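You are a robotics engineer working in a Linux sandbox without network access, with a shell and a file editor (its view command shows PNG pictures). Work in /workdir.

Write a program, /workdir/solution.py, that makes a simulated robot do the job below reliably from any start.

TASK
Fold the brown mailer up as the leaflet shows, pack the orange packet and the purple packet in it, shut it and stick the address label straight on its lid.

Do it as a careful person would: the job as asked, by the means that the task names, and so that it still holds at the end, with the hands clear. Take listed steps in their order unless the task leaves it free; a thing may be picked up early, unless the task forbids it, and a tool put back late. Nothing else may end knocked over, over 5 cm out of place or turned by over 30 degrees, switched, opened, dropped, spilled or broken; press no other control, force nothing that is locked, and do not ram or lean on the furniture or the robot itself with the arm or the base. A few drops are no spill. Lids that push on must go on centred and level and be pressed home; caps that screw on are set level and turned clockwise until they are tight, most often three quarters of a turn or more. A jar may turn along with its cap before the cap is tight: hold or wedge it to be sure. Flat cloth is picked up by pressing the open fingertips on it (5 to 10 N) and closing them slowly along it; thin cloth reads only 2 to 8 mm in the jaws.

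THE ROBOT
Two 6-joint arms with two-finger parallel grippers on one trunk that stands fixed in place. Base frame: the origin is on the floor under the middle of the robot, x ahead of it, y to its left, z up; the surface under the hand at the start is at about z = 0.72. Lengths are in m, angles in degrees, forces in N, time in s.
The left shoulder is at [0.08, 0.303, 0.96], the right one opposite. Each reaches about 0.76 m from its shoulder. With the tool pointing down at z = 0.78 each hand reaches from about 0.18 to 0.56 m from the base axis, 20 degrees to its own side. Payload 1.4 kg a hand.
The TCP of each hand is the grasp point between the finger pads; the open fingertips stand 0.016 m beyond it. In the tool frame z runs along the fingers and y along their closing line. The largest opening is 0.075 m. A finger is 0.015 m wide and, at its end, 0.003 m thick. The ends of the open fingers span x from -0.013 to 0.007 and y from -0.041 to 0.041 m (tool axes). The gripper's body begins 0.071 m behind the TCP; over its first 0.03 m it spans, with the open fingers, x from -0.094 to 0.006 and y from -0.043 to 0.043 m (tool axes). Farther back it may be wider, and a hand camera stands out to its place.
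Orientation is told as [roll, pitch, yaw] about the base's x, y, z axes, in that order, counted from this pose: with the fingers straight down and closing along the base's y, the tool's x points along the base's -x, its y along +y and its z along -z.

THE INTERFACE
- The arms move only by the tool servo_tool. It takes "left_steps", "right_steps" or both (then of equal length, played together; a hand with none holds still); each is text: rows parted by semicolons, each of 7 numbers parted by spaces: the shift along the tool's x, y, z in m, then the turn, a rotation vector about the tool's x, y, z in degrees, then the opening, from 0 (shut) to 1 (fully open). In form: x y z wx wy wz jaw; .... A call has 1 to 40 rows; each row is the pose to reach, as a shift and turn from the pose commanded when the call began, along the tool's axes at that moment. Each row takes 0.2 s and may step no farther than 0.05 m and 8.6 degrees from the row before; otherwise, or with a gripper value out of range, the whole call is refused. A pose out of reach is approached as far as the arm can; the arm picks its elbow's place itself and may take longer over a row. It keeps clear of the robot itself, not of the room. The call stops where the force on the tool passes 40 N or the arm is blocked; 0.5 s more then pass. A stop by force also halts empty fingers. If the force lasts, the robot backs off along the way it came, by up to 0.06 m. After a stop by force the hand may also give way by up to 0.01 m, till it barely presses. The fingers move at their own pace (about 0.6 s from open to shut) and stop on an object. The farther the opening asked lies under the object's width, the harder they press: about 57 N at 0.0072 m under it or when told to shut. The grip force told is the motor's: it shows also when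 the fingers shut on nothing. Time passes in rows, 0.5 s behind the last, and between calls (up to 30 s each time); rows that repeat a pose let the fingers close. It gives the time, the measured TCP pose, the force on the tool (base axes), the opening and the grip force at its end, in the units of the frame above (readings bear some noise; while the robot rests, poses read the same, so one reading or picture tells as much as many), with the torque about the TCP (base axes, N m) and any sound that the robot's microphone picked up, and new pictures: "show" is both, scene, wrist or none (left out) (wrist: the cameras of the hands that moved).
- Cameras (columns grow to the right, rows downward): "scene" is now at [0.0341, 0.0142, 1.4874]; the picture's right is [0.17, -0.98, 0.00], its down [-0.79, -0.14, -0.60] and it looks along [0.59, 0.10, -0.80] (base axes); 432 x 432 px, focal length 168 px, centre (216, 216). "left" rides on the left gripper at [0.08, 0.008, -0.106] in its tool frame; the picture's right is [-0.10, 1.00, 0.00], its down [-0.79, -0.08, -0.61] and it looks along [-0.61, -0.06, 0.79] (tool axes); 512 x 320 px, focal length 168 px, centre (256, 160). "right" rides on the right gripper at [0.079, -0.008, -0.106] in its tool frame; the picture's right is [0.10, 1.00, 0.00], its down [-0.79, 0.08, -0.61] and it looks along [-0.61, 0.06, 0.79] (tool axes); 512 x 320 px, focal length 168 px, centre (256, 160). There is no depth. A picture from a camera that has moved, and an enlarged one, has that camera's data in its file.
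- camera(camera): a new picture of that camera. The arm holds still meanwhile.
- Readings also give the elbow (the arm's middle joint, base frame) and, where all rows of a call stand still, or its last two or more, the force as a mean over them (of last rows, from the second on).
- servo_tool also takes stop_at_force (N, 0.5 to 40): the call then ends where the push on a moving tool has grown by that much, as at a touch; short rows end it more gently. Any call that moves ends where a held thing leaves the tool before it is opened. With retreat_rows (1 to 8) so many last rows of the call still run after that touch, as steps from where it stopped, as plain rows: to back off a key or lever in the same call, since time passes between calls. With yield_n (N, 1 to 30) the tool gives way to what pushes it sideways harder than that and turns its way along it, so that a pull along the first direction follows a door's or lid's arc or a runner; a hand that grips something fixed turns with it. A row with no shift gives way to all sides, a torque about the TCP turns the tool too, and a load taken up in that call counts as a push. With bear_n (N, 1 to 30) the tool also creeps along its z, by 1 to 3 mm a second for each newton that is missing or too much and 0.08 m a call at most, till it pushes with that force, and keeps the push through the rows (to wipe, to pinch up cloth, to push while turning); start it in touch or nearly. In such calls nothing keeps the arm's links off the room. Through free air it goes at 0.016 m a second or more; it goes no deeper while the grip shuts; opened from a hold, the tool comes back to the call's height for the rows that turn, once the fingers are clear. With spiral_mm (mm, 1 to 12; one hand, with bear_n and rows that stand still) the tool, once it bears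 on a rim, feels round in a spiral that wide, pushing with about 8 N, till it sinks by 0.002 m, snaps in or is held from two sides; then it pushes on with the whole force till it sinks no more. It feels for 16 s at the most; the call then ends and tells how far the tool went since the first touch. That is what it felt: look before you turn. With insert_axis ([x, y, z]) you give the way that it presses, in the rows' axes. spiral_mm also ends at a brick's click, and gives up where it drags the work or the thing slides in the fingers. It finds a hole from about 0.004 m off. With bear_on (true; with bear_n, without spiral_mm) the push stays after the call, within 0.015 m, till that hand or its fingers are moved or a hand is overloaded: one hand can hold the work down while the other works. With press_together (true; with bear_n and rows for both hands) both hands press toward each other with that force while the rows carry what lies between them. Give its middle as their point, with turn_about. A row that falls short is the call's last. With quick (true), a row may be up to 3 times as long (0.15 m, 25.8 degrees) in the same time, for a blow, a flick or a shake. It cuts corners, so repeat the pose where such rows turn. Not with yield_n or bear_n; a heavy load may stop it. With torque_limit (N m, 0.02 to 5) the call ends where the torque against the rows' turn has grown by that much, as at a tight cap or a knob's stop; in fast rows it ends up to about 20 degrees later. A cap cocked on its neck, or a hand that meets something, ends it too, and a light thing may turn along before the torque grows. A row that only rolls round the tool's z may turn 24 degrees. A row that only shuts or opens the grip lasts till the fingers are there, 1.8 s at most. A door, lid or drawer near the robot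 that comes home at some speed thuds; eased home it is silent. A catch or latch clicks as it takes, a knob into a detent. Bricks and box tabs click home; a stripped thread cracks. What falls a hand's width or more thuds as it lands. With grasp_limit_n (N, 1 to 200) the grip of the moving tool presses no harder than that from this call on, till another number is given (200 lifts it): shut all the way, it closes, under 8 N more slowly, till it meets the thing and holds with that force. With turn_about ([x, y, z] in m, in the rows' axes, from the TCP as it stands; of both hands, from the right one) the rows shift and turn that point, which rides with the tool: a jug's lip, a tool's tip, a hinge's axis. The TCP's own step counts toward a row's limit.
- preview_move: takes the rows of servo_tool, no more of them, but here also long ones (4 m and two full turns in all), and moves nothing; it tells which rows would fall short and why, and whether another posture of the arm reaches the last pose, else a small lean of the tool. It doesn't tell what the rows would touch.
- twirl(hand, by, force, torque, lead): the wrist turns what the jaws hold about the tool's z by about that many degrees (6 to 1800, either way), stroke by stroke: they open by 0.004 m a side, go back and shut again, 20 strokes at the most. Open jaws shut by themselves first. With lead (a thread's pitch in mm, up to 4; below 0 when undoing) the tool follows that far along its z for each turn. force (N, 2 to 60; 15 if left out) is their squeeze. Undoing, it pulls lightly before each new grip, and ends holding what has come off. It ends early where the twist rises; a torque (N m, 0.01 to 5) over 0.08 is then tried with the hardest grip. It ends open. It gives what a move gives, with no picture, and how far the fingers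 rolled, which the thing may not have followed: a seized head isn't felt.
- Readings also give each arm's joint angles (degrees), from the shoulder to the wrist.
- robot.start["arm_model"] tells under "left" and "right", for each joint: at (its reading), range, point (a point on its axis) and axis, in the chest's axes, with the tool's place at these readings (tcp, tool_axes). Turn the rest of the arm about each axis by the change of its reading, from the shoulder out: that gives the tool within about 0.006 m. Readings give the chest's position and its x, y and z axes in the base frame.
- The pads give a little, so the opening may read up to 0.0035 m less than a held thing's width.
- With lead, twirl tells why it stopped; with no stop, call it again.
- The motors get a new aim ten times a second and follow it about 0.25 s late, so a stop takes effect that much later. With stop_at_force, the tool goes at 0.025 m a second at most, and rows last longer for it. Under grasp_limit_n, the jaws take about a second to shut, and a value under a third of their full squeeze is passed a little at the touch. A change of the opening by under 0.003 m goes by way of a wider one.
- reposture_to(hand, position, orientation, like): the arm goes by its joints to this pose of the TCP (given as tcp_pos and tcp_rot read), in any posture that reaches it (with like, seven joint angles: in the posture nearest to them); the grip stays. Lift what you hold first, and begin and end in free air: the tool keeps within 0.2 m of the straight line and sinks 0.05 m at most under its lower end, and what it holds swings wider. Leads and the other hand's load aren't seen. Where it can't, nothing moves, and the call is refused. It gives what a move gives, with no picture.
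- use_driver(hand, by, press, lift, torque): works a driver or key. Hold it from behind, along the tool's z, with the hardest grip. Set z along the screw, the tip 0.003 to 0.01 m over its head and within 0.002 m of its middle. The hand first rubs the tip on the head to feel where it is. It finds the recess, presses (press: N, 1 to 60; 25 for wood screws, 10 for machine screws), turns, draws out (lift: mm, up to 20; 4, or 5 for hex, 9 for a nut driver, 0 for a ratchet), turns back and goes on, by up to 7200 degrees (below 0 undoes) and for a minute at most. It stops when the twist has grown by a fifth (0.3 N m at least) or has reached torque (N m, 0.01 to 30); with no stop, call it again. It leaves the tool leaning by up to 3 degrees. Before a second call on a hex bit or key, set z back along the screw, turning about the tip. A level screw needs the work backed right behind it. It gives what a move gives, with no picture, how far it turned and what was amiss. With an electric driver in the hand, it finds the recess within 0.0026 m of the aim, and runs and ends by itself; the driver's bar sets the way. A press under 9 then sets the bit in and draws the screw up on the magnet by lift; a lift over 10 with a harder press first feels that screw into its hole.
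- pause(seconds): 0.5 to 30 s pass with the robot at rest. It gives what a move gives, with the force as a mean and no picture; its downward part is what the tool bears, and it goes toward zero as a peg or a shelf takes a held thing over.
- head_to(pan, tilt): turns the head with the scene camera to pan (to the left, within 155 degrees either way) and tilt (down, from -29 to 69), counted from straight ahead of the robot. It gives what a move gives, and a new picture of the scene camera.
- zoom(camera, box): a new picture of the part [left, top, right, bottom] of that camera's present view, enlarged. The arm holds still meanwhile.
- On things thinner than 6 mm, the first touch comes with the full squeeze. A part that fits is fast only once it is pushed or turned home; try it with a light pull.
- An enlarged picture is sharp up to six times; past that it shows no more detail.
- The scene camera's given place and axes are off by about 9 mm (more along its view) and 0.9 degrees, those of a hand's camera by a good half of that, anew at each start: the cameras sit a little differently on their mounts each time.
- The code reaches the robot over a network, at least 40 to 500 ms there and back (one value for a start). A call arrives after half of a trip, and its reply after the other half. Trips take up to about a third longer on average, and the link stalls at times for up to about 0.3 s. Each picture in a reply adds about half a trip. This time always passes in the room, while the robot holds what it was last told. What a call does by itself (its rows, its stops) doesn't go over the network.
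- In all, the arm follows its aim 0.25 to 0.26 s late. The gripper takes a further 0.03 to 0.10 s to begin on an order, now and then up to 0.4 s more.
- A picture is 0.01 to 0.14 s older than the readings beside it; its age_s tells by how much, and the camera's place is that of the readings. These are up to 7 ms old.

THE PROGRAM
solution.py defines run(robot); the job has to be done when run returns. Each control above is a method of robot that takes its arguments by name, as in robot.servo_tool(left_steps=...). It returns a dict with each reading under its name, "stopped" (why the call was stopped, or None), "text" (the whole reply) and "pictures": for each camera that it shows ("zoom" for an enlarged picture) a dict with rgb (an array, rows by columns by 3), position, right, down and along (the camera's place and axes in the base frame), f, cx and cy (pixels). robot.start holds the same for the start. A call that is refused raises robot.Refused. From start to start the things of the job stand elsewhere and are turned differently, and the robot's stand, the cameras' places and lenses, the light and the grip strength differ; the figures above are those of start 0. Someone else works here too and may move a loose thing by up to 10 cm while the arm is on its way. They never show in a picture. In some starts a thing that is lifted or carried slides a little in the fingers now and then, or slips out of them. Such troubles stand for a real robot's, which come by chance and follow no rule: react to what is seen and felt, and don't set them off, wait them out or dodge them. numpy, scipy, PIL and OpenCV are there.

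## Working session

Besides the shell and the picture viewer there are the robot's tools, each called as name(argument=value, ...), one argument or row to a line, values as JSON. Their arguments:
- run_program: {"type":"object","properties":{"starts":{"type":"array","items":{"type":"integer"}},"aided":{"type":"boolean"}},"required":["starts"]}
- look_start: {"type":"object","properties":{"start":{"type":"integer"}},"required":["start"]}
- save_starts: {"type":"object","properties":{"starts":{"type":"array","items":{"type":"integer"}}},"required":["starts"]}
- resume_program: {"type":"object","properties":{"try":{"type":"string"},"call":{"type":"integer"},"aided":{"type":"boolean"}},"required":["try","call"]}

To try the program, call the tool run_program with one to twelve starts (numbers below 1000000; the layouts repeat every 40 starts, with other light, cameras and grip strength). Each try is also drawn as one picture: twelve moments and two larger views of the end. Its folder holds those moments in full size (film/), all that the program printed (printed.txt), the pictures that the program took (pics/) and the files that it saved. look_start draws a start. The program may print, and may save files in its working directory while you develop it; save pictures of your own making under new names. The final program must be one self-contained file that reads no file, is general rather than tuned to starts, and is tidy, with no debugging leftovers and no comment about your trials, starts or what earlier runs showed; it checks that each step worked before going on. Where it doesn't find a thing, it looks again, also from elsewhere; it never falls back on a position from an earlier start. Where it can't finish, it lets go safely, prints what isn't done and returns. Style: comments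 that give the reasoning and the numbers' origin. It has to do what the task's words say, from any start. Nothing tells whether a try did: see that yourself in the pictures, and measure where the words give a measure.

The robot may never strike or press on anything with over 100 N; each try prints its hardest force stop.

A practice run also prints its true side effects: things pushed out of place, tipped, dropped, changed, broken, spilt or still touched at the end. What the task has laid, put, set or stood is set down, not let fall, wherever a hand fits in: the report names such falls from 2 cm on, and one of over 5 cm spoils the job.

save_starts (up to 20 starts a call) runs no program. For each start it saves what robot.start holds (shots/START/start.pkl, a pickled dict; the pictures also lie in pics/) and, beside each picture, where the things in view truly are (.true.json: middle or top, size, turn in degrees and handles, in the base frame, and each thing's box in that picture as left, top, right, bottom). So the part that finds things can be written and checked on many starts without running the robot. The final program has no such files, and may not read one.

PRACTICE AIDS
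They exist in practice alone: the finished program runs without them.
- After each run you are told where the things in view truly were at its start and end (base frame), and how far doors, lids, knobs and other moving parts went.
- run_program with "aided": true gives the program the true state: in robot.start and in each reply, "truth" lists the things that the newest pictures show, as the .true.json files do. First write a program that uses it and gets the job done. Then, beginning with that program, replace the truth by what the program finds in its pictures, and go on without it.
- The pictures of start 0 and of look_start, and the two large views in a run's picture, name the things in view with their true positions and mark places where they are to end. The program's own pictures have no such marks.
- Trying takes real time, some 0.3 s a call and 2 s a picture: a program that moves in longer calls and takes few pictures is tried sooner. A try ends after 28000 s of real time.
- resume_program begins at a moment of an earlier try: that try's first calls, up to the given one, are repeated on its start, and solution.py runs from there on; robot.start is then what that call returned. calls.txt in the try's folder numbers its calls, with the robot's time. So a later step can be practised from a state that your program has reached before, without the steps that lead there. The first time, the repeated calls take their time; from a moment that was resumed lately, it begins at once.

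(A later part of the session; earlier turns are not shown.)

View /tmp/m.png

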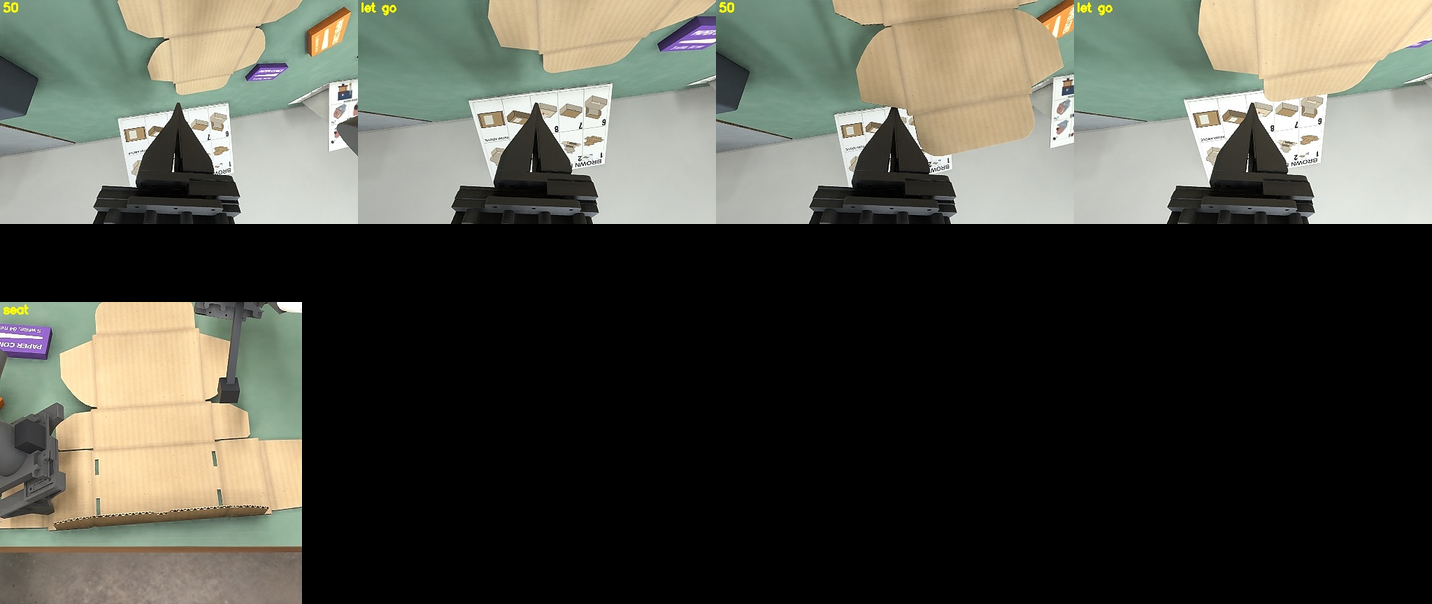

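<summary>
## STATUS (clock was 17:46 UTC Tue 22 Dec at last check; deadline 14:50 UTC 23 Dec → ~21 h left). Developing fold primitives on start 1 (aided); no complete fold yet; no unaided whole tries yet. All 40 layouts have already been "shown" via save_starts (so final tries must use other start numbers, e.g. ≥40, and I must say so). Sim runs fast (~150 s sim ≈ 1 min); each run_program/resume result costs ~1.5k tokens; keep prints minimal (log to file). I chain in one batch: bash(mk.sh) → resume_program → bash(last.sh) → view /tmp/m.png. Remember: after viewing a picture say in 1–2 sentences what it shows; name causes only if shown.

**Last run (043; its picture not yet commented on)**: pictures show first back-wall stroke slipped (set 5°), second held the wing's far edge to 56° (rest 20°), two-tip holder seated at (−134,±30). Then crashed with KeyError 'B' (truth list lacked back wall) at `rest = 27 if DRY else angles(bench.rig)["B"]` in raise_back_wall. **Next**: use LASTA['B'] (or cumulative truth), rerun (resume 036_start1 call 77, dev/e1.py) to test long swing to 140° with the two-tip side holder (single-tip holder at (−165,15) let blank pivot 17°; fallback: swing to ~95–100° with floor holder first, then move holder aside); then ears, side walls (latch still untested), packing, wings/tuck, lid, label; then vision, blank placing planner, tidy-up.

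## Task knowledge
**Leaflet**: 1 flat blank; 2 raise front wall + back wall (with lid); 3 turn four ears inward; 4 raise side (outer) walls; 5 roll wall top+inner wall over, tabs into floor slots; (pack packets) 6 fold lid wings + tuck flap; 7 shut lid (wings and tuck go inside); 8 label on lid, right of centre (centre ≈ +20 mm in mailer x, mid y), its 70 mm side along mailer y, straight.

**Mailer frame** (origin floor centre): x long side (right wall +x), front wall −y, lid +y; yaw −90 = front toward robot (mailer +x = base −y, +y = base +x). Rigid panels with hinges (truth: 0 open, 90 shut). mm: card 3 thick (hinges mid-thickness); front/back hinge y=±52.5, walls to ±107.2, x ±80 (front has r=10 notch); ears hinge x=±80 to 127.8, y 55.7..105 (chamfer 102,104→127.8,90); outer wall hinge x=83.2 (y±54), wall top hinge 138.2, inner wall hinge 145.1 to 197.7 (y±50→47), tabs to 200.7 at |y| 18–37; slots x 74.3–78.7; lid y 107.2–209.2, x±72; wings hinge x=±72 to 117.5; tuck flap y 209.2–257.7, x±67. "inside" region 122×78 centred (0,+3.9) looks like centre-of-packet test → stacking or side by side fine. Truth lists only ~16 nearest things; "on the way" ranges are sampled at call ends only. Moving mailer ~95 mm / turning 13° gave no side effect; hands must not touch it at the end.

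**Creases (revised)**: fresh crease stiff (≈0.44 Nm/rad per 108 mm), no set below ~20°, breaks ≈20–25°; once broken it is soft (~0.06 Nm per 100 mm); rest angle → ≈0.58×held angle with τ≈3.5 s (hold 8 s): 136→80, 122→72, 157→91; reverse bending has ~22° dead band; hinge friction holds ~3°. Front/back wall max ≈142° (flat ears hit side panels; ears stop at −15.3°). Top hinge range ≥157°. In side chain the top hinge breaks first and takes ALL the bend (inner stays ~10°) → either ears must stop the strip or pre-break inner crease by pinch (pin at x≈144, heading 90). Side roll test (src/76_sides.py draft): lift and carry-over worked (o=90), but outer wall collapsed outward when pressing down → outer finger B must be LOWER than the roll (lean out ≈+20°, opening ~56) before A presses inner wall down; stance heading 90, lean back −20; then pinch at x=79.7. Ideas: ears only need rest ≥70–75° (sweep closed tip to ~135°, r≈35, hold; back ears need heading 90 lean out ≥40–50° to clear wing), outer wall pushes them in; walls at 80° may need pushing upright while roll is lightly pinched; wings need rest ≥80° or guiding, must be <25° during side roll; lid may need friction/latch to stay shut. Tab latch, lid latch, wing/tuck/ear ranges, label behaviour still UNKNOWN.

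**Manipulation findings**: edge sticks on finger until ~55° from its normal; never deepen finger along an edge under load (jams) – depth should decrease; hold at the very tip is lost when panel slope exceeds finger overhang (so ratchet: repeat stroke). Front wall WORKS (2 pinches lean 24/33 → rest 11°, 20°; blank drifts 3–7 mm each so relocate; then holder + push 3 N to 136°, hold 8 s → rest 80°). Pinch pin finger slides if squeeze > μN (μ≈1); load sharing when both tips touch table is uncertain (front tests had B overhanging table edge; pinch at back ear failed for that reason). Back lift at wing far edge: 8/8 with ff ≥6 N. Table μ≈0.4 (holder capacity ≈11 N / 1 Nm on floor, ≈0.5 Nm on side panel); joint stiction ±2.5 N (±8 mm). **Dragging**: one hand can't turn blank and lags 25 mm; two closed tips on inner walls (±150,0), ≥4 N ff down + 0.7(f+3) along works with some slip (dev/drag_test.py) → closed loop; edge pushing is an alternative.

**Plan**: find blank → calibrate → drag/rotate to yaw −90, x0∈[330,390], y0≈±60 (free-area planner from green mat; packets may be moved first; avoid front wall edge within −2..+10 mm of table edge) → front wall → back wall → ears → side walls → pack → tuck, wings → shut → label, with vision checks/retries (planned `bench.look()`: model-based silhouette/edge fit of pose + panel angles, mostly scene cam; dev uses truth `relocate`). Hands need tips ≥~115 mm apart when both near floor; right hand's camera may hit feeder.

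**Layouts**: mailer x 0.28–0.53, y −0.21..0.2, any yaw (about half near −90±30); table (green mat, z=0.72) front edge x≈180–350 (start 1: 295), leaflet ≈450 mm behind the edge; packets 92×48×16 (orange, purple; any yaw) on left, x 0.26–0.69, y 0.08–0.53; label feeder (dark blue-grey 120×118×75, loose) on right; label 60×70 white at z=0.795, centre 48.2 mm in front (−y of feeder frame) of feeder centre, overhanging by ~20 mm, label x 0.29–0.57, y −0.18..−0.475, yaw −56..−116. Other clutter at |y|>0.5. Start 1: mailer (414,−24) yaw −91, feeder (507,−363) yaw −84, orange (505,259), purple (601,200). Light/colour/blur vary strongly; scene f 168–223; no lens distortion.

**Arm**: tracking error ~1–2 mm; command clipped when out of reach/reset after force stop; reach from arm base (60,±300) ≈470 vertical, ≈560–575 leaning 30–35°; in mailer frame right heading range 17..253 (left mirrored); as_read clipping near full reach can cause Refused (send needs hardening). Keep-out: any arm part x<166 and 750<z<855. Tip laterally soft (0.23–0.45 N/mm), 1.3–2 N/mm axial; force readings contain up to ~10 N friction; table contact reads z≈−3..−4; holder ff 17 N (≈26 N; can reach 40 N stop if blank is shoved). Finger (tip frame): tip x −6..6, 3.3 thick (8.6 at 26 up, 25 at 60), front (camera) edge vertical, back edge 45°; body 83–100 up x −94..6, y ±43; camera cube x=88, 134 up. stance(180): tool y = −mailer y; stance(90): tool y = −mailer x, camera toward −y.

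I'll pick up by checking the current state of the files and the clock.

```bash
cd /workdir && ls && wc -l src/* dev/*.py && cat mk.sh last.sh && cat dev/e1.py && cat src/70_bench.py src/72_walls.py
```

```text
dev
last.sh
mk.sh
pics
runs
shots
solution.py
src
start0
tools
   94 src/10_geometry.py
   70 src/20_kinematics.py
   89 src/30_vision.py
   80 src/40_blank.py
   18 src/45_panels.py
  123 src/50_rig.py
   53 src/60_calibrate.py
   74 src/70_bench.py
   97 src/72_walls.py
   30 src/76_sides.py
   27 dev/base0.py
   63 dev/design.py
   26 dev/drag_test.py
   26 dev/dry.py
    5 dev/e1.py
   25 dev/e2.py
   55 dev/fit0.py
   27 dev/handmodel.py
   77 dev/harness.py
    3 dev/lib.py
 1062 total
#!/bin/bash
# dev build: src + harness + experiment
cd /workdir; cat src/*.py dev/harness.py "$@" > solution.py; python3 -c "exec(open('solution.py').read())"
python3 dev/dry.py
#!/bin/bash
# show the newest try's log and build /tmp/m.png from its snaps
cd /workdir; D=$(ls -d runs/*/ | tail -1); echo $D; date +%T; sed 's/  */ /g; s/\[ /[/g' $D/log.txt; ls $D/s*.jpg >/dev/null 2>&1 && python3 tools/mont.py /tmp/m.png ${1:-4} ${2:-0.8} $D/s*.jpg
def main(robot):
    rig,e=load(robot,'036_start1','front');bench=Bench(rig,e['B']);dbg(bench,'')
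    bench.go({'right':[Pose((120,40,110),stance(140,15,-5))]})
    raise_back_wall(bench,'right')
    relocate(bench);save(rig,'back',B=bench.box)
# --------------------------------------------------------------- the bench

def stance(heading, out=0.0, back=0.0):
    """A hand's axes over the mailer: see hand_at; it leans `out` toward +x and `back` toward +y."""
    return hand_at((0, 0, 0), heading, np.hypot(out, back), atan2(back, out)).R


def placed(point, axes, spot=(0, 0, 0)):
    """The hand pose with these axes that brings `spot`, in the tips' frame, to `point`."""
    return Pose(point - axes @ spot, axes)


def flank(side, depth):
    """A spot on the outer face of a shut finger, which is 3.3 mm thick and tapers by 1 in 5."""
    return np.array([0, side * (3.3 + 0.2 * depth), -depth])


def front_edge(depth):
    return np.array([6.0, 0, -depth])


class Bench:
    """Moves in the mailer's frame. They are written for the right hand and mirrored for the left."""

    def __init__(self, rig, box):
        self.rig, self.box = rig, box

    @staticmethod
    def mirrored(hand, pose):
        flip = -SIDE[hand]
        return Pose(pose.p * (flip, 1, 1), np.diag([flip, 1, 1]) @ pose.R @ np.diag([1, flip, 1]))

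    def tip(self, hand):
        return self.mirrored(hand, self.box.inverse() @ self.rig.tip(hand))

    def waypoint(self, hand, pose, opening=0.0, force=(0, 0, 0)):
        force = self.box.R @ (np.array(force) * (-SIDE[hand], 1, 1))
        return pushing(hand, self.box @ self.mirrored(hand, pose), force), opening

    def go(self, paths, step=25.0, **options):
        """`paths` gives each hand's waypoints: a pose (fingers shut), or (pose, opening[, force])."""
        return self.rig.move(step, **options, **{
            hand: [self.waypoint(hand, *(point if isinstance(point, tuple) else (point,))) for point in path]
            for hand, path in paths.items()})

    def hold_down(self, hand, pose, opening=0.0):
        """Pin the mailer to the table. The tips bear first, so that leaning on does not drag it."""
        self.go({hand: [(pose.shifted(-2 * Z), opening, (0, 0, -f)) for f in (0, 17)]}, 5)

    def feel_edge(self, hand, pose, force, opening=0.0):
        """Feel for the table, then along it for the edge expected at `pose`; returns how far off they are."""
        way = unit(force)
        self.go({hand: [(pose.shifted(z * Z - 7 * way), opening) for z in (6, -8)]}, 5)
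        level = (self.tip(hand).p - pose.p) * Z
        self.go({hand: [(pose.shifted(level - 7 * way), opening), (pose.shifted(level + 3 * way), opening, force),
                        (pose.shifted(level + 3 * way), opening, force - 7 * Z)]}, 6)
        return level + way * ((self.tip(hand).p - pose.p) @ way)

    def follow(self, hand, path, most=5.0):
        """Go through (pose, opening, force) waypoints one by one. Where the tips lag, because the
        card resists more than `force`, lean on harder, by up to `most` N."""
        axes, extra = self.box.R * (-SIDE[hand], 1, 1), np.zeros(3)
        for pose, opening, force in path:
            for _ in range(3):
                self.go({hand: [(pose, opening, force + extra)]}, 10)
                lag = pose.p - self.tip(hand).p
                # The added 1 mm per N keeps the stiff direction, along the hand, from taking all the force.
                extra += np.linalg.solve(axes.T @ give(hand, self.rig.tip(hand)) @ axes + np.eye(3), lag)
                extra *= min(1, most / (np.linalg.norm(extra) + 1e-9))
                if VERB: log("    lag", lag.round(), "F", (force + extra).round(1))
                if np.linalg.norm(lag) < 4:
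                    break


# ------------------------------------------------------ front and back walls

KEPT = 0.58                         # the share of its bend that a crease keeps...
SETTING_S = 8                       # ...after it has been held bent for this long
OTHER = {"left": "right", "right": "left"}


def pinch_up(bench, hand, pin, axes, span, lean):
    """Bend a flat panel up with one hand: one finger pins the card at `pin`, the other closes on the
    panel's edge `span` away, and the hand rocks back on the first finger. `axes(lean)` is its stance."""
    def rocked(angle, width):
        return placed((*pin, CARD), axes(angle), (0, side * width / 2, 0))

    side = np.sign((axes(0) - axes(10))[2, 1])
    press = (0, 0, -14)
    wide = min(span + 9, FULL_OPENING)
    start = rocked(-3, wide)
    bench.go({hand: [(start.shifted(z * Z), wide) for z in (30, 8)]})
    bench.go({hand: [(start.shifted(-2 * Z), wide), (start.shifted(-2 * Z), wide, press)]}, 5)
    bench.go({hand: [(rocked(-3, span), span - 20, press)]}, rest=3, grasp_limit_n=14)
    dbg(bench, "shut", hand)
    bench.go({hand: [(rocked(a, span - a / 10), span - 20, press) for a in np.linspace(-3, lean, 6)[1:]]})
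    dbg(bench, "leant", hand)
    end = rocked(lean / 2, span)
    bench.go({hand: [(end, span - 20, press), (end, wide), (end, wide), (rocked(lean / 3, wide).shifted(10 * Z), wide)]})
    dbg(bench, "off", hand)


def raise_front_wall(bench, hand):
    for lean in (24, 33):
        pinch_up(bench, hand, (50, -42), lambda lean: stance(180, 8, lean), 65, lean)
        relocate(bench)

    def on_wall(angle):
        depth = np.interp(angle, (18, 55, 105), (18, 14, 13))
        wall, axes = folded("front", {"front": angle}), stance(180, 28, np.interp(angle, (60, 105), (-14, 0)))
        if angle < 102:
            return placed(wall @ (40, -107.2, 0), axes, flank(-1, depth))
        return placed(wall @ (40, depth - 107.2, 0), axes, flank(-1, 0))

    holder, held = OTHER[hand], Pose((50, 30, CARD), stance(180, 40, -5))
    start = on_wall(18).shifted(-12 * Y)
    bench.go({hand: [start.shifted(50 * Z)]}, grasp_limit_n=200)
    bench.go({holder: [(held.shifted(z * Z), 36) for z in (60, 10)], hand: [start.shifted(50 * Z), start]})
    bench.hold_down(holder, held, 36)
    path = [(on_wall(a), 0, 3 * np.array((0, sin(max(a, 80)), cos(max(a, 80))))) for a in range(18, 145, 14)]
    bench.go({hand: path[:-2]}, 8)
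    dbg(bench, "116", hand)
    bench.follow(hand, path[-2:])
    bench.rig.reply = bench.rig.robot.pause(seconds=SETTING_S)
    dbg(bench, "140", hand, holder, cam=hand)
    bench.go({hand: [on_wall(120), on_wall(95), on_wall(70), on_wall(70).shifted(50 * Z)]})
    bench.go({holder: [(held, 36), (held.shifted(70 * Z), 36)]})
    dbg(bench, "off", cam=hand)


def raise_back_wall(bench, hand):
    """Lift the lid by its far edge, and swing it on until the back wall's crease has set upright."""
    holder, held = OTHER[hand], Pose((40, -12, CARD), stance(195, 16, -2))

    def on_edge(angle, depth, clear=0.0, sag=0.0):
        wing = folded("wing", {"back": angle, "lid": sag})
        axes = stance(*blend(angle, {0: (70, -5, -30), 8: (70, -5, -30), 22: (75, 0, -42), 32: (78, 5, -42), 55: (80, 10, -30), 100: (85, 12, -5)}))
        if angle > 90:
            return placed(wing @ (86, 198 - depth, -clear), axes, front_edge(0))
        return placed(wing @ (86, 198 + clear, 0), axes, front_edge(depth))

    start = on_edge(0, 0, 8)
    bench.go({holder: [held.shifted(70 * Z), held.shifted(12 * Z)], hand: [start.shifted(70 * Z), start.shifted(12 * Z)]})
    bench.hold_down(holder, held)
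    way = np.array((-0.34, -0.94, 0))
    for _ in range(3):
        bench.go({hand: [start.shifted(12 * Z)]})
        level = bench.feel_edge(hand, on_edge(0, 0), 8 * way)
        bench.go({hand: [(on_edge(a, 0, sag=min(a, 15)).shifted(level), 0, f * way)
                         for a, f in ((0, 8), (8, 8), (16, 7), (24, 6), (32, 5), (42, 4), (52, 3))]}, 12, rest=10)
        dbg(bench, "50", hand, cam=hand)
        bench.go({hand: [on_edge(50, 0, 15), on_edge(30, 0, 20)]})
        dbg(bench, "let go", hand, cam=hand)
        if DRY or angles(bench.rig)["B"] > 15:
            break
    aside = Pose((134, 0, CARD), stance(180, 38, 0))
    bench.go({holder: [held, held.shifted(70 * Z), (aside.shifted(70 * Z), 60), (aside.shifted(10 * Z), 60)]})
    bench.hold_down(holder, aside, 60)
    dbg(bench, "seat", hand, cam="scene")
    relocate(bench)
    rest = 27 if DRY else angles(bench.rig)["B"]
    bench.go({hand: [on_edge(rest, 30, 12), on_edge(rest, 30)]}, 15)
    bench.go({hand: [(on_edge(a, np.interp(a, (rest, 90), (30, 22)), sag=7), 0, (0, -1.5, 0))
                     for a in np.linspace(rest, 140, 10)]}, 8)
    bench.rig.reply = bench.rig.robot.pause(seconds=SETTING_S)
    dbg(bench, "138", hand, holder, cam="scene")
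    bench.go({hand: [on_edge(a, 22) for a in (125, 110, 95, 80, 70)] + [on_edge(70, 0).shifted(60 * X)]})
    bench.go({holder: [(aside, 60), (aside.shifted(70 * Z), 60)]})
    dbg(bench, "off", hand, cam="scene")
```

```bash
cd /workdir && cat dev/harness.py src/50_rig.py src/76_sides.py
```

```text
# development only: logging, state saving and restoring
import pickle,time,os,traceback
np.set_printoptions(precision=1,suppress=True,linewidth=200)
def log(*a):
    with open('log.txt','a') as f: print(*[round(float(x),2) if isinstance(x,(float,np.floating)) else x for x in a],file=f)
SHORT={'front wall':'F','back wall':'B','lid':'Lid','tuck flap':'Tk'}
for _s in('left','right'):
    for _n,_k in(('front ear','fe'),('back ear','be'),('outer wall','o'),('wall top','t'),('inner wall','i'),('lid wing','w')): SHORT[_s+' '+_n]=_s[0].upper()+_k
class Spy:
    def __init__(s,robot,n=0): s.r=robot;s.start=robot.start;s.Refused=robot.Refused;s.n=n;s.T={};s.eat(robot.start)
    def eat(s,r):
        s.now={t['name']:t for t in r.get('truth') or []};s.T.update(s.now)
    def __getattr__(s,k):
        def f(**kw):
            r=getattr(s.r,k)(**kw);s.n+=1;s.eat(r)
            if k=='servo_tool':
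                for l in r['text'].split('\n'):
                    if not l.startswith(('left_','right_','time_s','chest','head pan')) and 'joints allow' not in l and 'stops so far' not in l: log('   !',s.n,l.replace(', approached as far as the arm can','')[:200]);s.bad=s.__dict__.get('bad',0)+('out of reach' in l)+3*('passed its limit' in l);assert s.bad<3
            return r
        return f
def truth_box(rig):
    m=rig.robot.T['brown mailer'];return on_table(m['centre'][0]*1000,m['centre'][1]*1000,m['yaw'])
def angles(rig): return {SHORT[n[13:]]:t['now'] for n,t in rig.robot.now.items() if n[13:] in SHORT}
def say(rig,tag,box=None,*hands):
    m=rig.robot.T.get('brown mailer');s=f"#{rig.robot.n} t{rig.reply['time_s']:.0f} {tag}"
    if m: s+=f" M{[round(v*1000) for v in m['centre']]} y{m['yaw']:.0f} t{m['tilt']} "+' '.join(f'{k}={v:.0f}' for k,v in sorted(angles(rig).items()) if abs(v)>.5)
    for h in hands:
        B=(box or Pose()).inverse();s+=f" |{h[0]} {B@rig.tip(h).p} e{B.R@(rig.tip(h).p-rig.aim(h).p)} F{(B.R@rig.reply[h+'_wrist_force']).round().astype(int)} w{rig.width(h):.1f}"
    log(s)
NS=[0]
def keep(p,tag):
    NS[0]+=1;im=np.ascontiguousarray((p.rgb if hasattr(p,'rgb') else p)[...,::-1].astype('u1'));cv2.putText(im,tag,(4,16),0,.55,(0,255,255),2);cv2.imwrite(f's{NS[0]:02d}.jpg',im)
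def snap(rig,tag,box,cam='scene',r=170):
    p=rig.head_picture(box@(0,20,30),r) if cam=='scene' else rig.hand_picture(cam);keep(p,tag)
    pickle.dump((tag,cam,p.rgb.astype('u1'),p.pose.p,p.pose.R,p.f,p.centre,rig.robot.now,box.p,box.R),open(f's{NS[0]:02d}.pkl','wb'));return p
def _enc(o):
    if isinstance(o,(Pose,Arm,Picture)): return ('@',type(o).__name__,{k:_enc(v) for k,v in o.__dict__.items() if k not in('rgb','smooth','redness')})
    if isinstance(o,dict): return {k:_enc(v) for k,v in o.items()}
    return o
def _dec(o):
    if isinstance(o,tuple) and len(o)==3 and isinstance(o[0],str) and o[0]=='@':
        x=object.__new__(globals()[o[1]]);x.__dict__=_dec(o[2]);return x
    if isinstance(o,dict): return {k:_dec(v) for k,v in o.items()}
    return o
def save(rig,name,**extra):
    pickle.dump((rig.robot.n,_enc({k:v for k,v in rig.__dict__.items() if k not in('robot',)}),_enc(extra)),open(f'state_{name}.pkl','wb'));log('SAVED',name,'call',rig.robot.n)
def load(robot,run,name):
    n,d,e=pickle.load(open(f'/workdir/runs/{run}/state_{name}.pkl','rb'));rig=object.__new__(Rig);rig.__dict__=_dec(d);rig.robot=Spy(robot,n)
    return rig,_dec(e)
_send=Rig.send
def _send2(s,rows,o):
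    for h,p in rows.items():
        r=[joint_room(h,x[0]) for x in p]
        if min(r)<1: log('   ! limit',h,inverse(h,p[int(np.argmin(r))][0]))
    return _send(s,rows,o)
Rig.send=_send2
def run(robot):
    try: main(robot)
    except Exception as e: log('EXC',repr(e),[(f.name,f.line[:60]) for f in traceback.extract_tb(e.__traceback__)[1:5]])
def dbg(bench,tag,*hands,cam=None,r=190):
    rig=bench.rig
    if cam:
        for c in cam.split(): snap(rig,tag,bench.box,c,r)
    s=f"#{rig.robot.n} t{rig.reply['time_s']:.0f} {tag}";m=rig.robot.now.get('brown mailer')
    if m:
        d=bench.box.inverse()@truth_box(rig);d=rig.__dict__.setdefault('d0',d).inverse()@d;s+=f" d[{d.p[0]:.0f} {d.p[1]:.0f} {d.yaw:.0f}]"+(f" tilt{m['tilt']}" if m['tilt'] else '')
    A=angles(rig);s+=' '+' '.join(f'{k}={v:.0f}' for k,v in sorted(A.items()) if abs(v-LASTA.get(k,0))>1);LASTA.update({k:v for k,v in A.items() if abs(v-LASTA.get(k,0))>1})
    I=lambda v:str(np.rint(v).astype(int))
    for h in hands:
        f=np.array((-SIDE[h],1,1));R=bench.box.R.T
        s+=f" |{h[0]} {bench.tip(h).p} e{I(f*(R@(rig.tip(h).p-rig.aim(h).p)))} F{I(f*(R@rig.reply[h+'_wrist_force']))}"+(f" w{rig.width(h):.1f}" if rig.width(h)>.5 else '')
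    log(s)
LASTA={}
DRY=False
def relocate(bench):
    rig=bench.rig;rig.head_picture(bench.box.p,200);bench.box=truth_box(rig)@rig.d0.inverse()
VERB=True
# ----------------------------------------------------------------- the rig

FULL_OPENING = 75.0


def hand_at(p, heading, lean=0.0, toward=0.0):
    """Fingertips at p, pointing down, with the gripper's body on the `heading` side of them and
    its camera opposite; then the whole hand leant by `lean` to the side `toward`."""
    return Pose(p, turn(lean * np.array([-sin(toward), cos(toward), 0])) @ rz(heading) @ FINGERS_DOWN)


class Arm:
    """One arm's commanded pose, and what tells its true pose from the one that it reads."""

    def __init__(self, hand):
        self.hand = hand
        self.offsets = np.zeros(6)      # true joint angles less those read
        self.mount = None               # the camera's true pose in the tips' frame
        self.command = None
        self.opening = FULL_OPENING

    def true(self, read):
        return forward(self.hand, inverse(self.hand, read) + self.offsets)

    def as_read(self, true):
        q = inverse(self.hand, true) - self.offsets
        return forward(self.hand, np.clip(q, JOINT_LOW + 1, JOINT_HIGH - 1))


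class Rig:
    """Both arms and the cameras, addressed in true poses of the base frame."""

    def __init__(self, robot):
        self.robot = robot
        self.reply = robot.start
        self.head = None                # the scene camera's calibrated pose
        self.arms = {hand: Arm(hand) for hand in HANDS}
        for hand, arm in self.arms.items():
            arm.command = self.read(hand)
            arm.mount = arm.command.inverse() @ Picture(robot.start["pictures"][hand]).pose

    def read(self, hand):
        roll, pitch, yaw = self.reply[hand + "_tcp_rot"]
        R = rz(yaw) @ ry(pitch) @ rx(roll) @ FINGERS_DOWN
        return Pose(np.array(self.reply[hand + "_tcp_pos"]) / MM, R) @ TCP_TO_TIP

    def tip(self, hand):
        return self.arms[hand].true(self.read(hand))

    def aim(self, hand):
        return self.arms[hand].true(self.arms[hand].command)

    def width(self, hand):
        return self.reply[hand + "_grip_width"] / MM

    def move(self, step=25.0, rest=0, left=None, right=None, **options):
        """Go through each hand's waypoints, the n-th of both together, at most `step` mm a row.

        A waypoint is a pose or (pose, opening). Returns why the robot stopped short, or None.
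        """
        paths = {hand: path if isinstance(path, list) else [path]
                 for hand, path in zip(HANDS, (left, right)) if path is not None}
        rows = {hand: [(self.aim(hand), self.arms[hand].opening)] for hand in paths}
        for index in range(max(map(len, paths.values()))):
            legs, count = {}, 1
            for hand, path in paths.items():
                start, goal = rows[hand][-1], path[min(index, len(path) - 1)]
                legs[hand] = start, goal = start, (goal if isinstance(goal, tuple) else (goal, start[1]))
                angle = np.linalg.norm(turn_vector(start[0].R.T @ goal[0].R))
                # A row may turn 8.6 degrees; the fingers need three rows for their whole way.
                count = max(count, np.linalg.norm(goal[0].p - start[0].p) / step,
                            angle / min(8, step), abs(goal[1] - start[1]) / 25)
            for hand, (start, goal) in legs.items():
                rows[hand] += [(start[0].toward(goal[0], s), start[1] + s * (goal[1] - start[1]))
                               for s in np.linspace(0, 1, int(np.ceil(count)) + 1)[1:]]
        rows = {hand: path[1:] + path[-1:] * rest for hand, path in rows.items()}
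        for first in range(0, len(next(iter(rows.values()))), 40):
            stopped = self.send({hand: path[first:first + 40] for hand, path in rows.items()}, options)
            if stopped:
                return stopped
        return None

    def send(self, rows, options):
        steps = {}
        for hand, path in rows.items():
            arm = self.arms[hand]
            back, lines = arm.command.inverse(), []
            for pose, arm.opening in path:
                arm.command = arm.as_read(pose)
                shift = back @ arm.command @ TCP_TO_TIP.inverse()
                row = [*(shift.p + TCP_TO_TIP.p) * MM, *turn_vector(shift.R), arm.opening / FULL_OPENING]
                lines.append(" ".join(f"{value:.5f}" for value in row))
            steps[hand + "_steps"] = "; ".join(lines)
        self.reply = self.robot.servo_tool(**steps, **options)
        for hand in rows:
            # Rows count from the robot's own command, which stays where a cut-short move ended.
            if self.reply["stopped"] or f"{hand} hand out of reach" in self.reply["text"]:
                self.arms[hand].command = self.read(hand)
        return self.reply["stopped"]

    def hand_picture(self, hand):
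        picture = Picture(self.robot.camera(camera=hand)["pictures"][hand])
        picture.pose = self.tip(hand) @ self.arms[hand].mount
        return picture

    def aim_head(self):
        self.overview = Picture(self.robot.head_to(pan=0, tilt=60)["pictures"]["scene"])
        self.head = self.overview.pose

    def head_picture(self, middle, radius):
        """An enlarged scene picture of everything within `radius` of the point `middle`."""
        column, row = self.overview.project(np.array(middle, float), self.head)
        half = self.overview.f * radius / np.linalg.norm(middle - self.head.p)
        box = np.clip([column - half, row - half, column + half, row + half], 0, 431)
        picture = Picture(self.robot.zoom(camera="scene", box=[int(v) for v in box])["pictures"]["zoom"])
        picture.pose = self.head
        return picture

    def park(self, *hands):
        """Out of the scene camera's view of the work, high over everything on the table."""
        self.move(40, **{hand: hand_at((300, 370 * SIDE[hand], 930), 0) for hand in hands})


# -------------------------------------------------------------- side walls

def roll_side(bench, hand):
    def on_inner(outer, bend, depth, out=0.0, opening=0.0):
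        """The inner finger's tip on the inner wall's outer face, `depth` from its free edge."""
        wall = folded("inner", {"outer": outer, "top": bend / 2, "inner": bend / 2})
        side = np.interp(outer + bend, (150, 210), (3.3, 0))
        return placed(wall @ (197.7 - depth, 0, 0), stance(90, out, -20), (0, opening / 2 + side, 0))

    start = on_inner(0, 0, -7)
    bench.go({hand: [start.shifted(z * Z) for z in (60, 12)]})
    level = bench.feel_edge(hand, on_inner(0, 0, 0), np.array((-5, 0, 0)))
    dbg(bench, "felt", hand)
    bench.go({hand: [(on_inner(o, b, d).shifted(level * s), 0, (-f, 0, 0)) for o, b, d, s, f in (
        (0, 0, 0, 1, 6), (6, 6, 0, 1, 6), (15, 16, 0, 1, 5), (30, 28, 2, 1, 4), (50, 40, 15, 0, 3))]}, 12)
    dbg(bench, "up", hand, cam=hand)
    bench.go({hand: [(on_inner(o, b, 15, out, w), w, (-2, 0, 0)) for o, b, out, w in (
        (70, 54, 0, 20), (88, 70, -4, 45), (92, 90, -8, 62))]}, 12)
    dbg(bench, "over", hand, cam=hand)
    bench.go({hand: [(on_inner(90, b, 15, out, w), w) for b, out, w in ((110, -4, 62), (130, 0, 50), (150, 0, 34))]}, 8)
    dbg(bench, "down", hand, cam=hand)
    home = Pose((79.7, 0, 20), stance(90, 0, -20))
    bench.go({hand: [(home.shifted(-3 * X), 20), (home, 10)]}, 8, rest=2)
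    dbg(bench, "10", hand, cam=hand)
    bench.go({hand: [(home, 0)]}, 8, rest=2)
    dbg(bench, "pinched", hand, cam=hand)
    bench.go({hand: [(home, 30), (home, 30), (home.shifted(70 * Z), 30)]})
    dbg(bench, "off", hand, cam=hand)
```

```bash
cd /workdir && cat src/10_geometry.py src/20_kinematics.py src/45_panels.py src/40_blank.py
```

```text
import cv2
import numpy as np
from scipy.ndimage import gaussian_filter, map_coordinates
from scipy.optimize import least_squares
from scipy.spatial.transform import Rotation

MM = 0.001
TABLE_Z = 720.0                     # from the task's text
HANDS = ("left", "right")
X, Y, Z = np.eye(3)


class Failed(Exception):
    """A step could not be done, even after looking and trying again."""


# ---------------------------------------------------------------- geometry

def sin(degrees):
    return np.sin(np.radians(degrees))


def cos(degrees):
    return np.cos(np.radians(degrees))


def atan2(y, x):
    return np.degrees(np.arctan2(y, x))


def wrap(degrees, period=360):
    return (degrees + period / 2) % period - period / 2


def unit(v):
    v = np.asarray(v, float)
    return v / np.linalg.norm(v, axis=-1, keepdims=True)


def blend(at, table):
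    """Linear interpolation between the rows of a table {where: row}."""
    return np.array([np.interp(at, list(table), column) for column in zip(*table.values())])


def rx(a):
    c, s = cos(a), sin(a)
    return np.array([[1, 0, 0], [0, c, -s], [0, s, c]])


def ry(a):
    c, s = cos(a), sin(a)
    return np.array([[c, 0, s], [0, 1, 0], [-s, 0, c]])


def rz(a):
    c, s = cos(a), sin(a)
    return np.array([[c, -s, 0], [s, c, 0], [0, 0, 1]])


def turn(vector):
    """Rotation matrix of a rotation vector in degrees."""
    return cv2.Rodrigues(np.radians(np.asarray(vector, float)))[0]


def turn_vector(matrix):
    return Rotation.from_matrix(matrix).as_rotvec(degrees=True)


class Pose:
    """A frame: its origin p, in mm like all lengths here, and its axes as the columns of R."""

    def __init__(self, p=(0, 0, 0), R=np.eye(3)):
        self.p, self.R = np.array(p, float), np.array(R, float)

    def __matmul__(self, other):
        if isinstance(other, Pose):
            return Pose(self.p + self.R @ other.p, self.R @ other.R)
        return np.asarray(other, float) @ self.R.T + self.p

    def inverse(self):
        return Pose(-self.R.T @ self.p, self.R.T)

    def shifted(self, by):
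        return Pose(self.p + by, self.R)

    def toward(self, other, share):
        return Pose(self.p + share * (other.p - self.p),
                    self.R @ turn(share * turn_vector(self.R.T @ other.R)))

    @property
    def yaw(self):
        return atan2(self.R[1, 0], self.R[0, 0])


# -------------------------------------------------------------- kinematics
# Link lengths are those of robot.start["arm_model"]. Hand poses are those of the
# fingertips, 16 mm beyond the TCP, since all folding is done with the tips.

TCP_TO_TIP = Pose((0, 0, 16))
WRIST_TO_TIP = np.array([44.0, 0, 182.3])
TOOL_AT_ZERO = np.array([[0, 0, 1], [0, 1, 0], [-1, 0, 0.0]])
FINGERS_DOWN = np.diag([-1.0, 1, -1])
UPPER_ARM, FOREARM, FOREARM_RISE = 264.0, np.hypot(245, 60), atan2(60, 245)
JOINT_LOW = np.array([-140, -88, -72, -88, -88, -118])
JOINT_HIGH = np.array([140, 118, 85, 88, 88, 118])
SIDE = {"left": 1, "right": -1}


def arm_base(hand):
    return np.array([60.0, 300 * SIDE[hand], 960])


def forward(hand, q):
    """Tip pose for six joint angles (counted alike for both arms)."""
    pitch = q[1] + q[2] + q[3]
    wrist = (20 * X + ry(q[1]) @ (0, 0, UPPER_ARM) + ry(q[1] + q[2]) @ (245, 0, 60)
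             + ry(pitch) @ (74, 0, 0))
    R = rz(q[0]) @ ry(pitch) @ rz(q[4]) @ rx(q[5]) @ TOOL_AT_ZERO
    return Pose(arm_base(hand) + rz(q[0]) @ wrist + R @ WRIST_TO_TIP, R)


def inverse(hand, tip):
    """Joint angles, elbow up, for a tip pose. Beyond reach the elbow comes out past its limit."""
    wrist = tip.p - tip.R @ WRIST_TO_TIP - arm_base(hand)
    pan = atan2(wrist[1], wrist[0])
    M = rz(-pan) @ tip.R @ TOOL_AT_ZERO.T
    pitch = 90 + wrap(atan2(-M[2, 0], M[0, 0]) - 90)
    sway = np.degrees(np.arcsin(np.clip(M[1, 0], -1, 1)))
    roll = atan2(-M[1, 2], M[1, 1])
    out, _, up = rz(-pan) @ wrist - 20 * X - ry(pitch) @ (74, 0, 0)
    bend = np.degrees(np.arccos(np.clip(
        (out ** 2 + up ** 2 - UPPER_ARM ** 2 - FOREARM ** 2) / (2 * UPPER_ARM * FOREARM), -1, 1)))
    shoulder = atan2(out, up) - atan2(FOREARM * sin(bend), UPPER_ARM + FOREARM * cos(bend))
    elbow = bend - 90 + FOREARM_RISE
    return np.array([pan, shoulder, elbow, pitch - shoulder - elbow, sway, roll])


def joint_room(hand, tip):
    """Degrees that the joint nearest its limit has left; negative when out of reach."""
    q = inverse(hand, tip)
    return min((q - JOINT_LOW).min(), (JOINT_HIGH - q).min())


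JOINT_STIFFNESS = np.array([220, 220, 220, 15, 15, 10.0])      # N m per radian, measured by pushing


def levers(hand, q):
    """How far the tips move for each joint's turn, in mm per radian."""
    here = forward(hand, q).p
    return np.array([forward(hand, q + nudge).p - here for nudge in 0.01 * np.eye(6)]) / np.radians(0.01)


def give(hand, tip):
    """The matrix that takes a force on the tips to the way they yield, in mm per N."""
    arms = levers(hand, inverse(hand, tip))
    return arms.T / JOINT_STIFFNESS @ arms * MM


def pushing(hand, tip, force):
    """The pose to command so that the soft joints leave the tips at `tip`, pushing with `force` N."""
    q = inverse(hand, tip)
    return forward(hand, q + np.degrees(levers(hand, q) @ force * MM / JOINT_STIFFNESS))


# Every panel of the right half or the middle: its parent, a point of its crease on the flat
# blank, and the direction (degrees from x) in which it lies from that crease.
CREASES = {"front": ("floor", (0, -52.5), -90), "back": ("floor", (0, 52.5), 90),
           "lid": ("back", (0, 107.2), 90), "tuck": ("lid", (0, 209.2), 90),
           "front ear": ("front", (80, 0), 0), "back ear": ("back", (80, 0), 0), "wing": ("lid", (72, 0), 0),
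           "outer": ("floor", (83.2, 0), 0), "top": ("outer", (138.2, 0), 0), "inner": ("top", (145.1, 0), 0)}


def folded(panel, angles):
    """Takes points of a panel from the flat blank to where the creases' `angles` put them."""
    if panel == "floor":
        return Pose()
    parent, point, direction = CREASES[panel]
    hinge = np.array([*point, CARD / 2])
    R = turn(angles.get(panel, 0) * np.array([sin(direction), -cos(direction), 0]))
    return folded(parent, angles) @ Pose(hinge - R @ hinge, R)


# --------------------------------------------------------------- the blank
# The mailer's frame: origin on the table under the middle of its floor, x toward the
# right wall, y toward the lid. Sizes are measured on pictures of the flat blank.

CARD = 3.0
SLOT = [(74.3, 16.5), (74.3, 38.5), (78.7, 38.5), (78.7, 16.5), (74.3, 16.5)]
# Cut edges of the right half, with the card to their left. The narrow slits are left out.
HALF_OUTLINE = [
    [(10, -107), (80, -107)], [(80, -105.2), (102, -103.7), (127.8, -90), (127.8, -59)],
    [(128, -54), (138.2, -54)], [(138.2, -50), (197.7, -47), (197.7, -38)],
    [(197.7, -17), (197.7, 17)], [(197.7, 38), (197.7, 47), (138.2, 50)], [(138.2, 54), (128, 54)],
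    [(127.8, 59), (127.8, 90), (102, 103.7), (80, 105.2)], [(117.5, 153), (117.5, 186), (72, 202.5)],
    [(67, 211), (67, 235)], [(45, 257.7), (0, 257.7)],
    SLOT, [(x, -y) for x, y in SLOT[::-1]]]
BLANK_EDGES = ([[(x, y, CARD / 2) for x, y in line] for line in HALF_OUTLINE]
               + [[(-x, y, CARD / 2) for x, y in line[::-1]] for line in HALF_OUTLINE])
HALF_SHAPE = [(80, -107), (102, -104), (128, -90), (128, -54), (138, -54), (198, -47), (198, 47),
              (138, 54), (128, 54), (128, 90), (102, 104), (76, 108), (98, 124), (117.5, 153),
              (117.5, 186), (72, 203), (67, 240), (50, 258)]
BLANK_SHAPE = np.array(HALF_SHAPE + [(-x, y) for x, y in HALF_SHAPE[::-1]])


def on_table(x, y, yaw):
    return Pose((x, y, TABLE_Z), rz(yaw))


def search_blank(picture):
    """Rough pose of the flat blank: its shape, turned in steps, matched to the view from above."""
    cell = 4
    xs, ys = np.arange(-200, 1100, cell), np.arange(-750, 750, cell)
    redness = picture.from_above(picture.redness, on_table(0, 0, 0), xs, ys)
    middle = redness[np.ix_(abs(ys) < 350, (xs > 250) & (xs < 650))]
    mat, card = np.percentile(middle, [20, 90])
    cardlike = np.clip((redness - (mat + card) / 2) / (card - mat) * 4, -1, 1).astype(np.float32)
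    best = (-np.inf,)
    for yaw in range(0, 360, 4):
        shape = np.zeros((151, 151), np.uint8)
        cv2.fillPoly(shape, [np.rint(BLANK_SHAPE @ rz(yaw)[:2, :2].T / cell + 75).astype(np.int32)], 1)
        template = (2.0 * shape - cv2.dilate(shape, np.ones((11, 11)))).astype(np.float32)
        _, score, _, (column, row) = cv2.minMaxLoc(cv2.matchTemplate(cardlike, template, cv2.TM_CCORR))
        best = max(best, (score / abs(template).sum(), xs[column + 75], ys[row + 75], yaw))
    return on_table(*best[1:]), best[0]


def find_cut_edges(picture, points, directions, pose, reach):
    """Where, within `reach` pixels of each expected edge point, card gives way to the mat."""
    pixels, normals = edge_in_picture(picture, points, directions, pose)
    offsets = np.arange(-reach - 2, reach + 2.01, 0.25)
    probes = pixels[:, None] + normals[:, None] * offsets[:, None]
    red, redness = sample(picture.smooth[..., 0], probes), sample(picture.redness, probes)
    inside = picture.holds(pixels)
    if inside.sum() < 20:
        return pixels, normals, np.zeros(len(pixels), bool)
    mat, card = np.percentile(redness[inside], [10, 85])
    step = ((red[:, 5:-11] - red[:, 11:-5]) * (redness[:, :-16] > 0.3 * mat + 0.7 * card)
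            * (np.minimum(redness[:, 16:], redness[:, 12:-4]) < 0.4 * mat + 0.6 * card))
    found = pixels + normals * offsets[8:-8][step.argmax(1)][:, None]
    return found, normals, inside & (step.max(1) > 8)


def camera_from_edges(picture, pose, edges=BLANK_EDGES, reaches=(25, 15, 8, 4, 3)):
    """The camera's pose in the mailer's frame, refined from `pose`, and how many points fit."""
    points, directions = points_along(edges, 2.5, 2)
    fitting = 0
    for reach in reaches:
        found, normals, good = find_cut_edges(picture, points, directions, pose, reach)
        if good.sum() < 20:
            return pose, 0

        def moved(v):
            return Pose(pose.p + v[:3], turn(v[3:]) @ pose.R)

        def misses(v):
            return ((picture.project(points[good], moved(v)) - found[good]) * normals[good]).sum(1)

        fit = least_squares(misses, np.zeros(6), loss="cauchy", f_scale=reach / 6)
        pose, fitting = moved(fit.x), int((abs(fit.fun) < 1).sum())
    return pose, fitting
```

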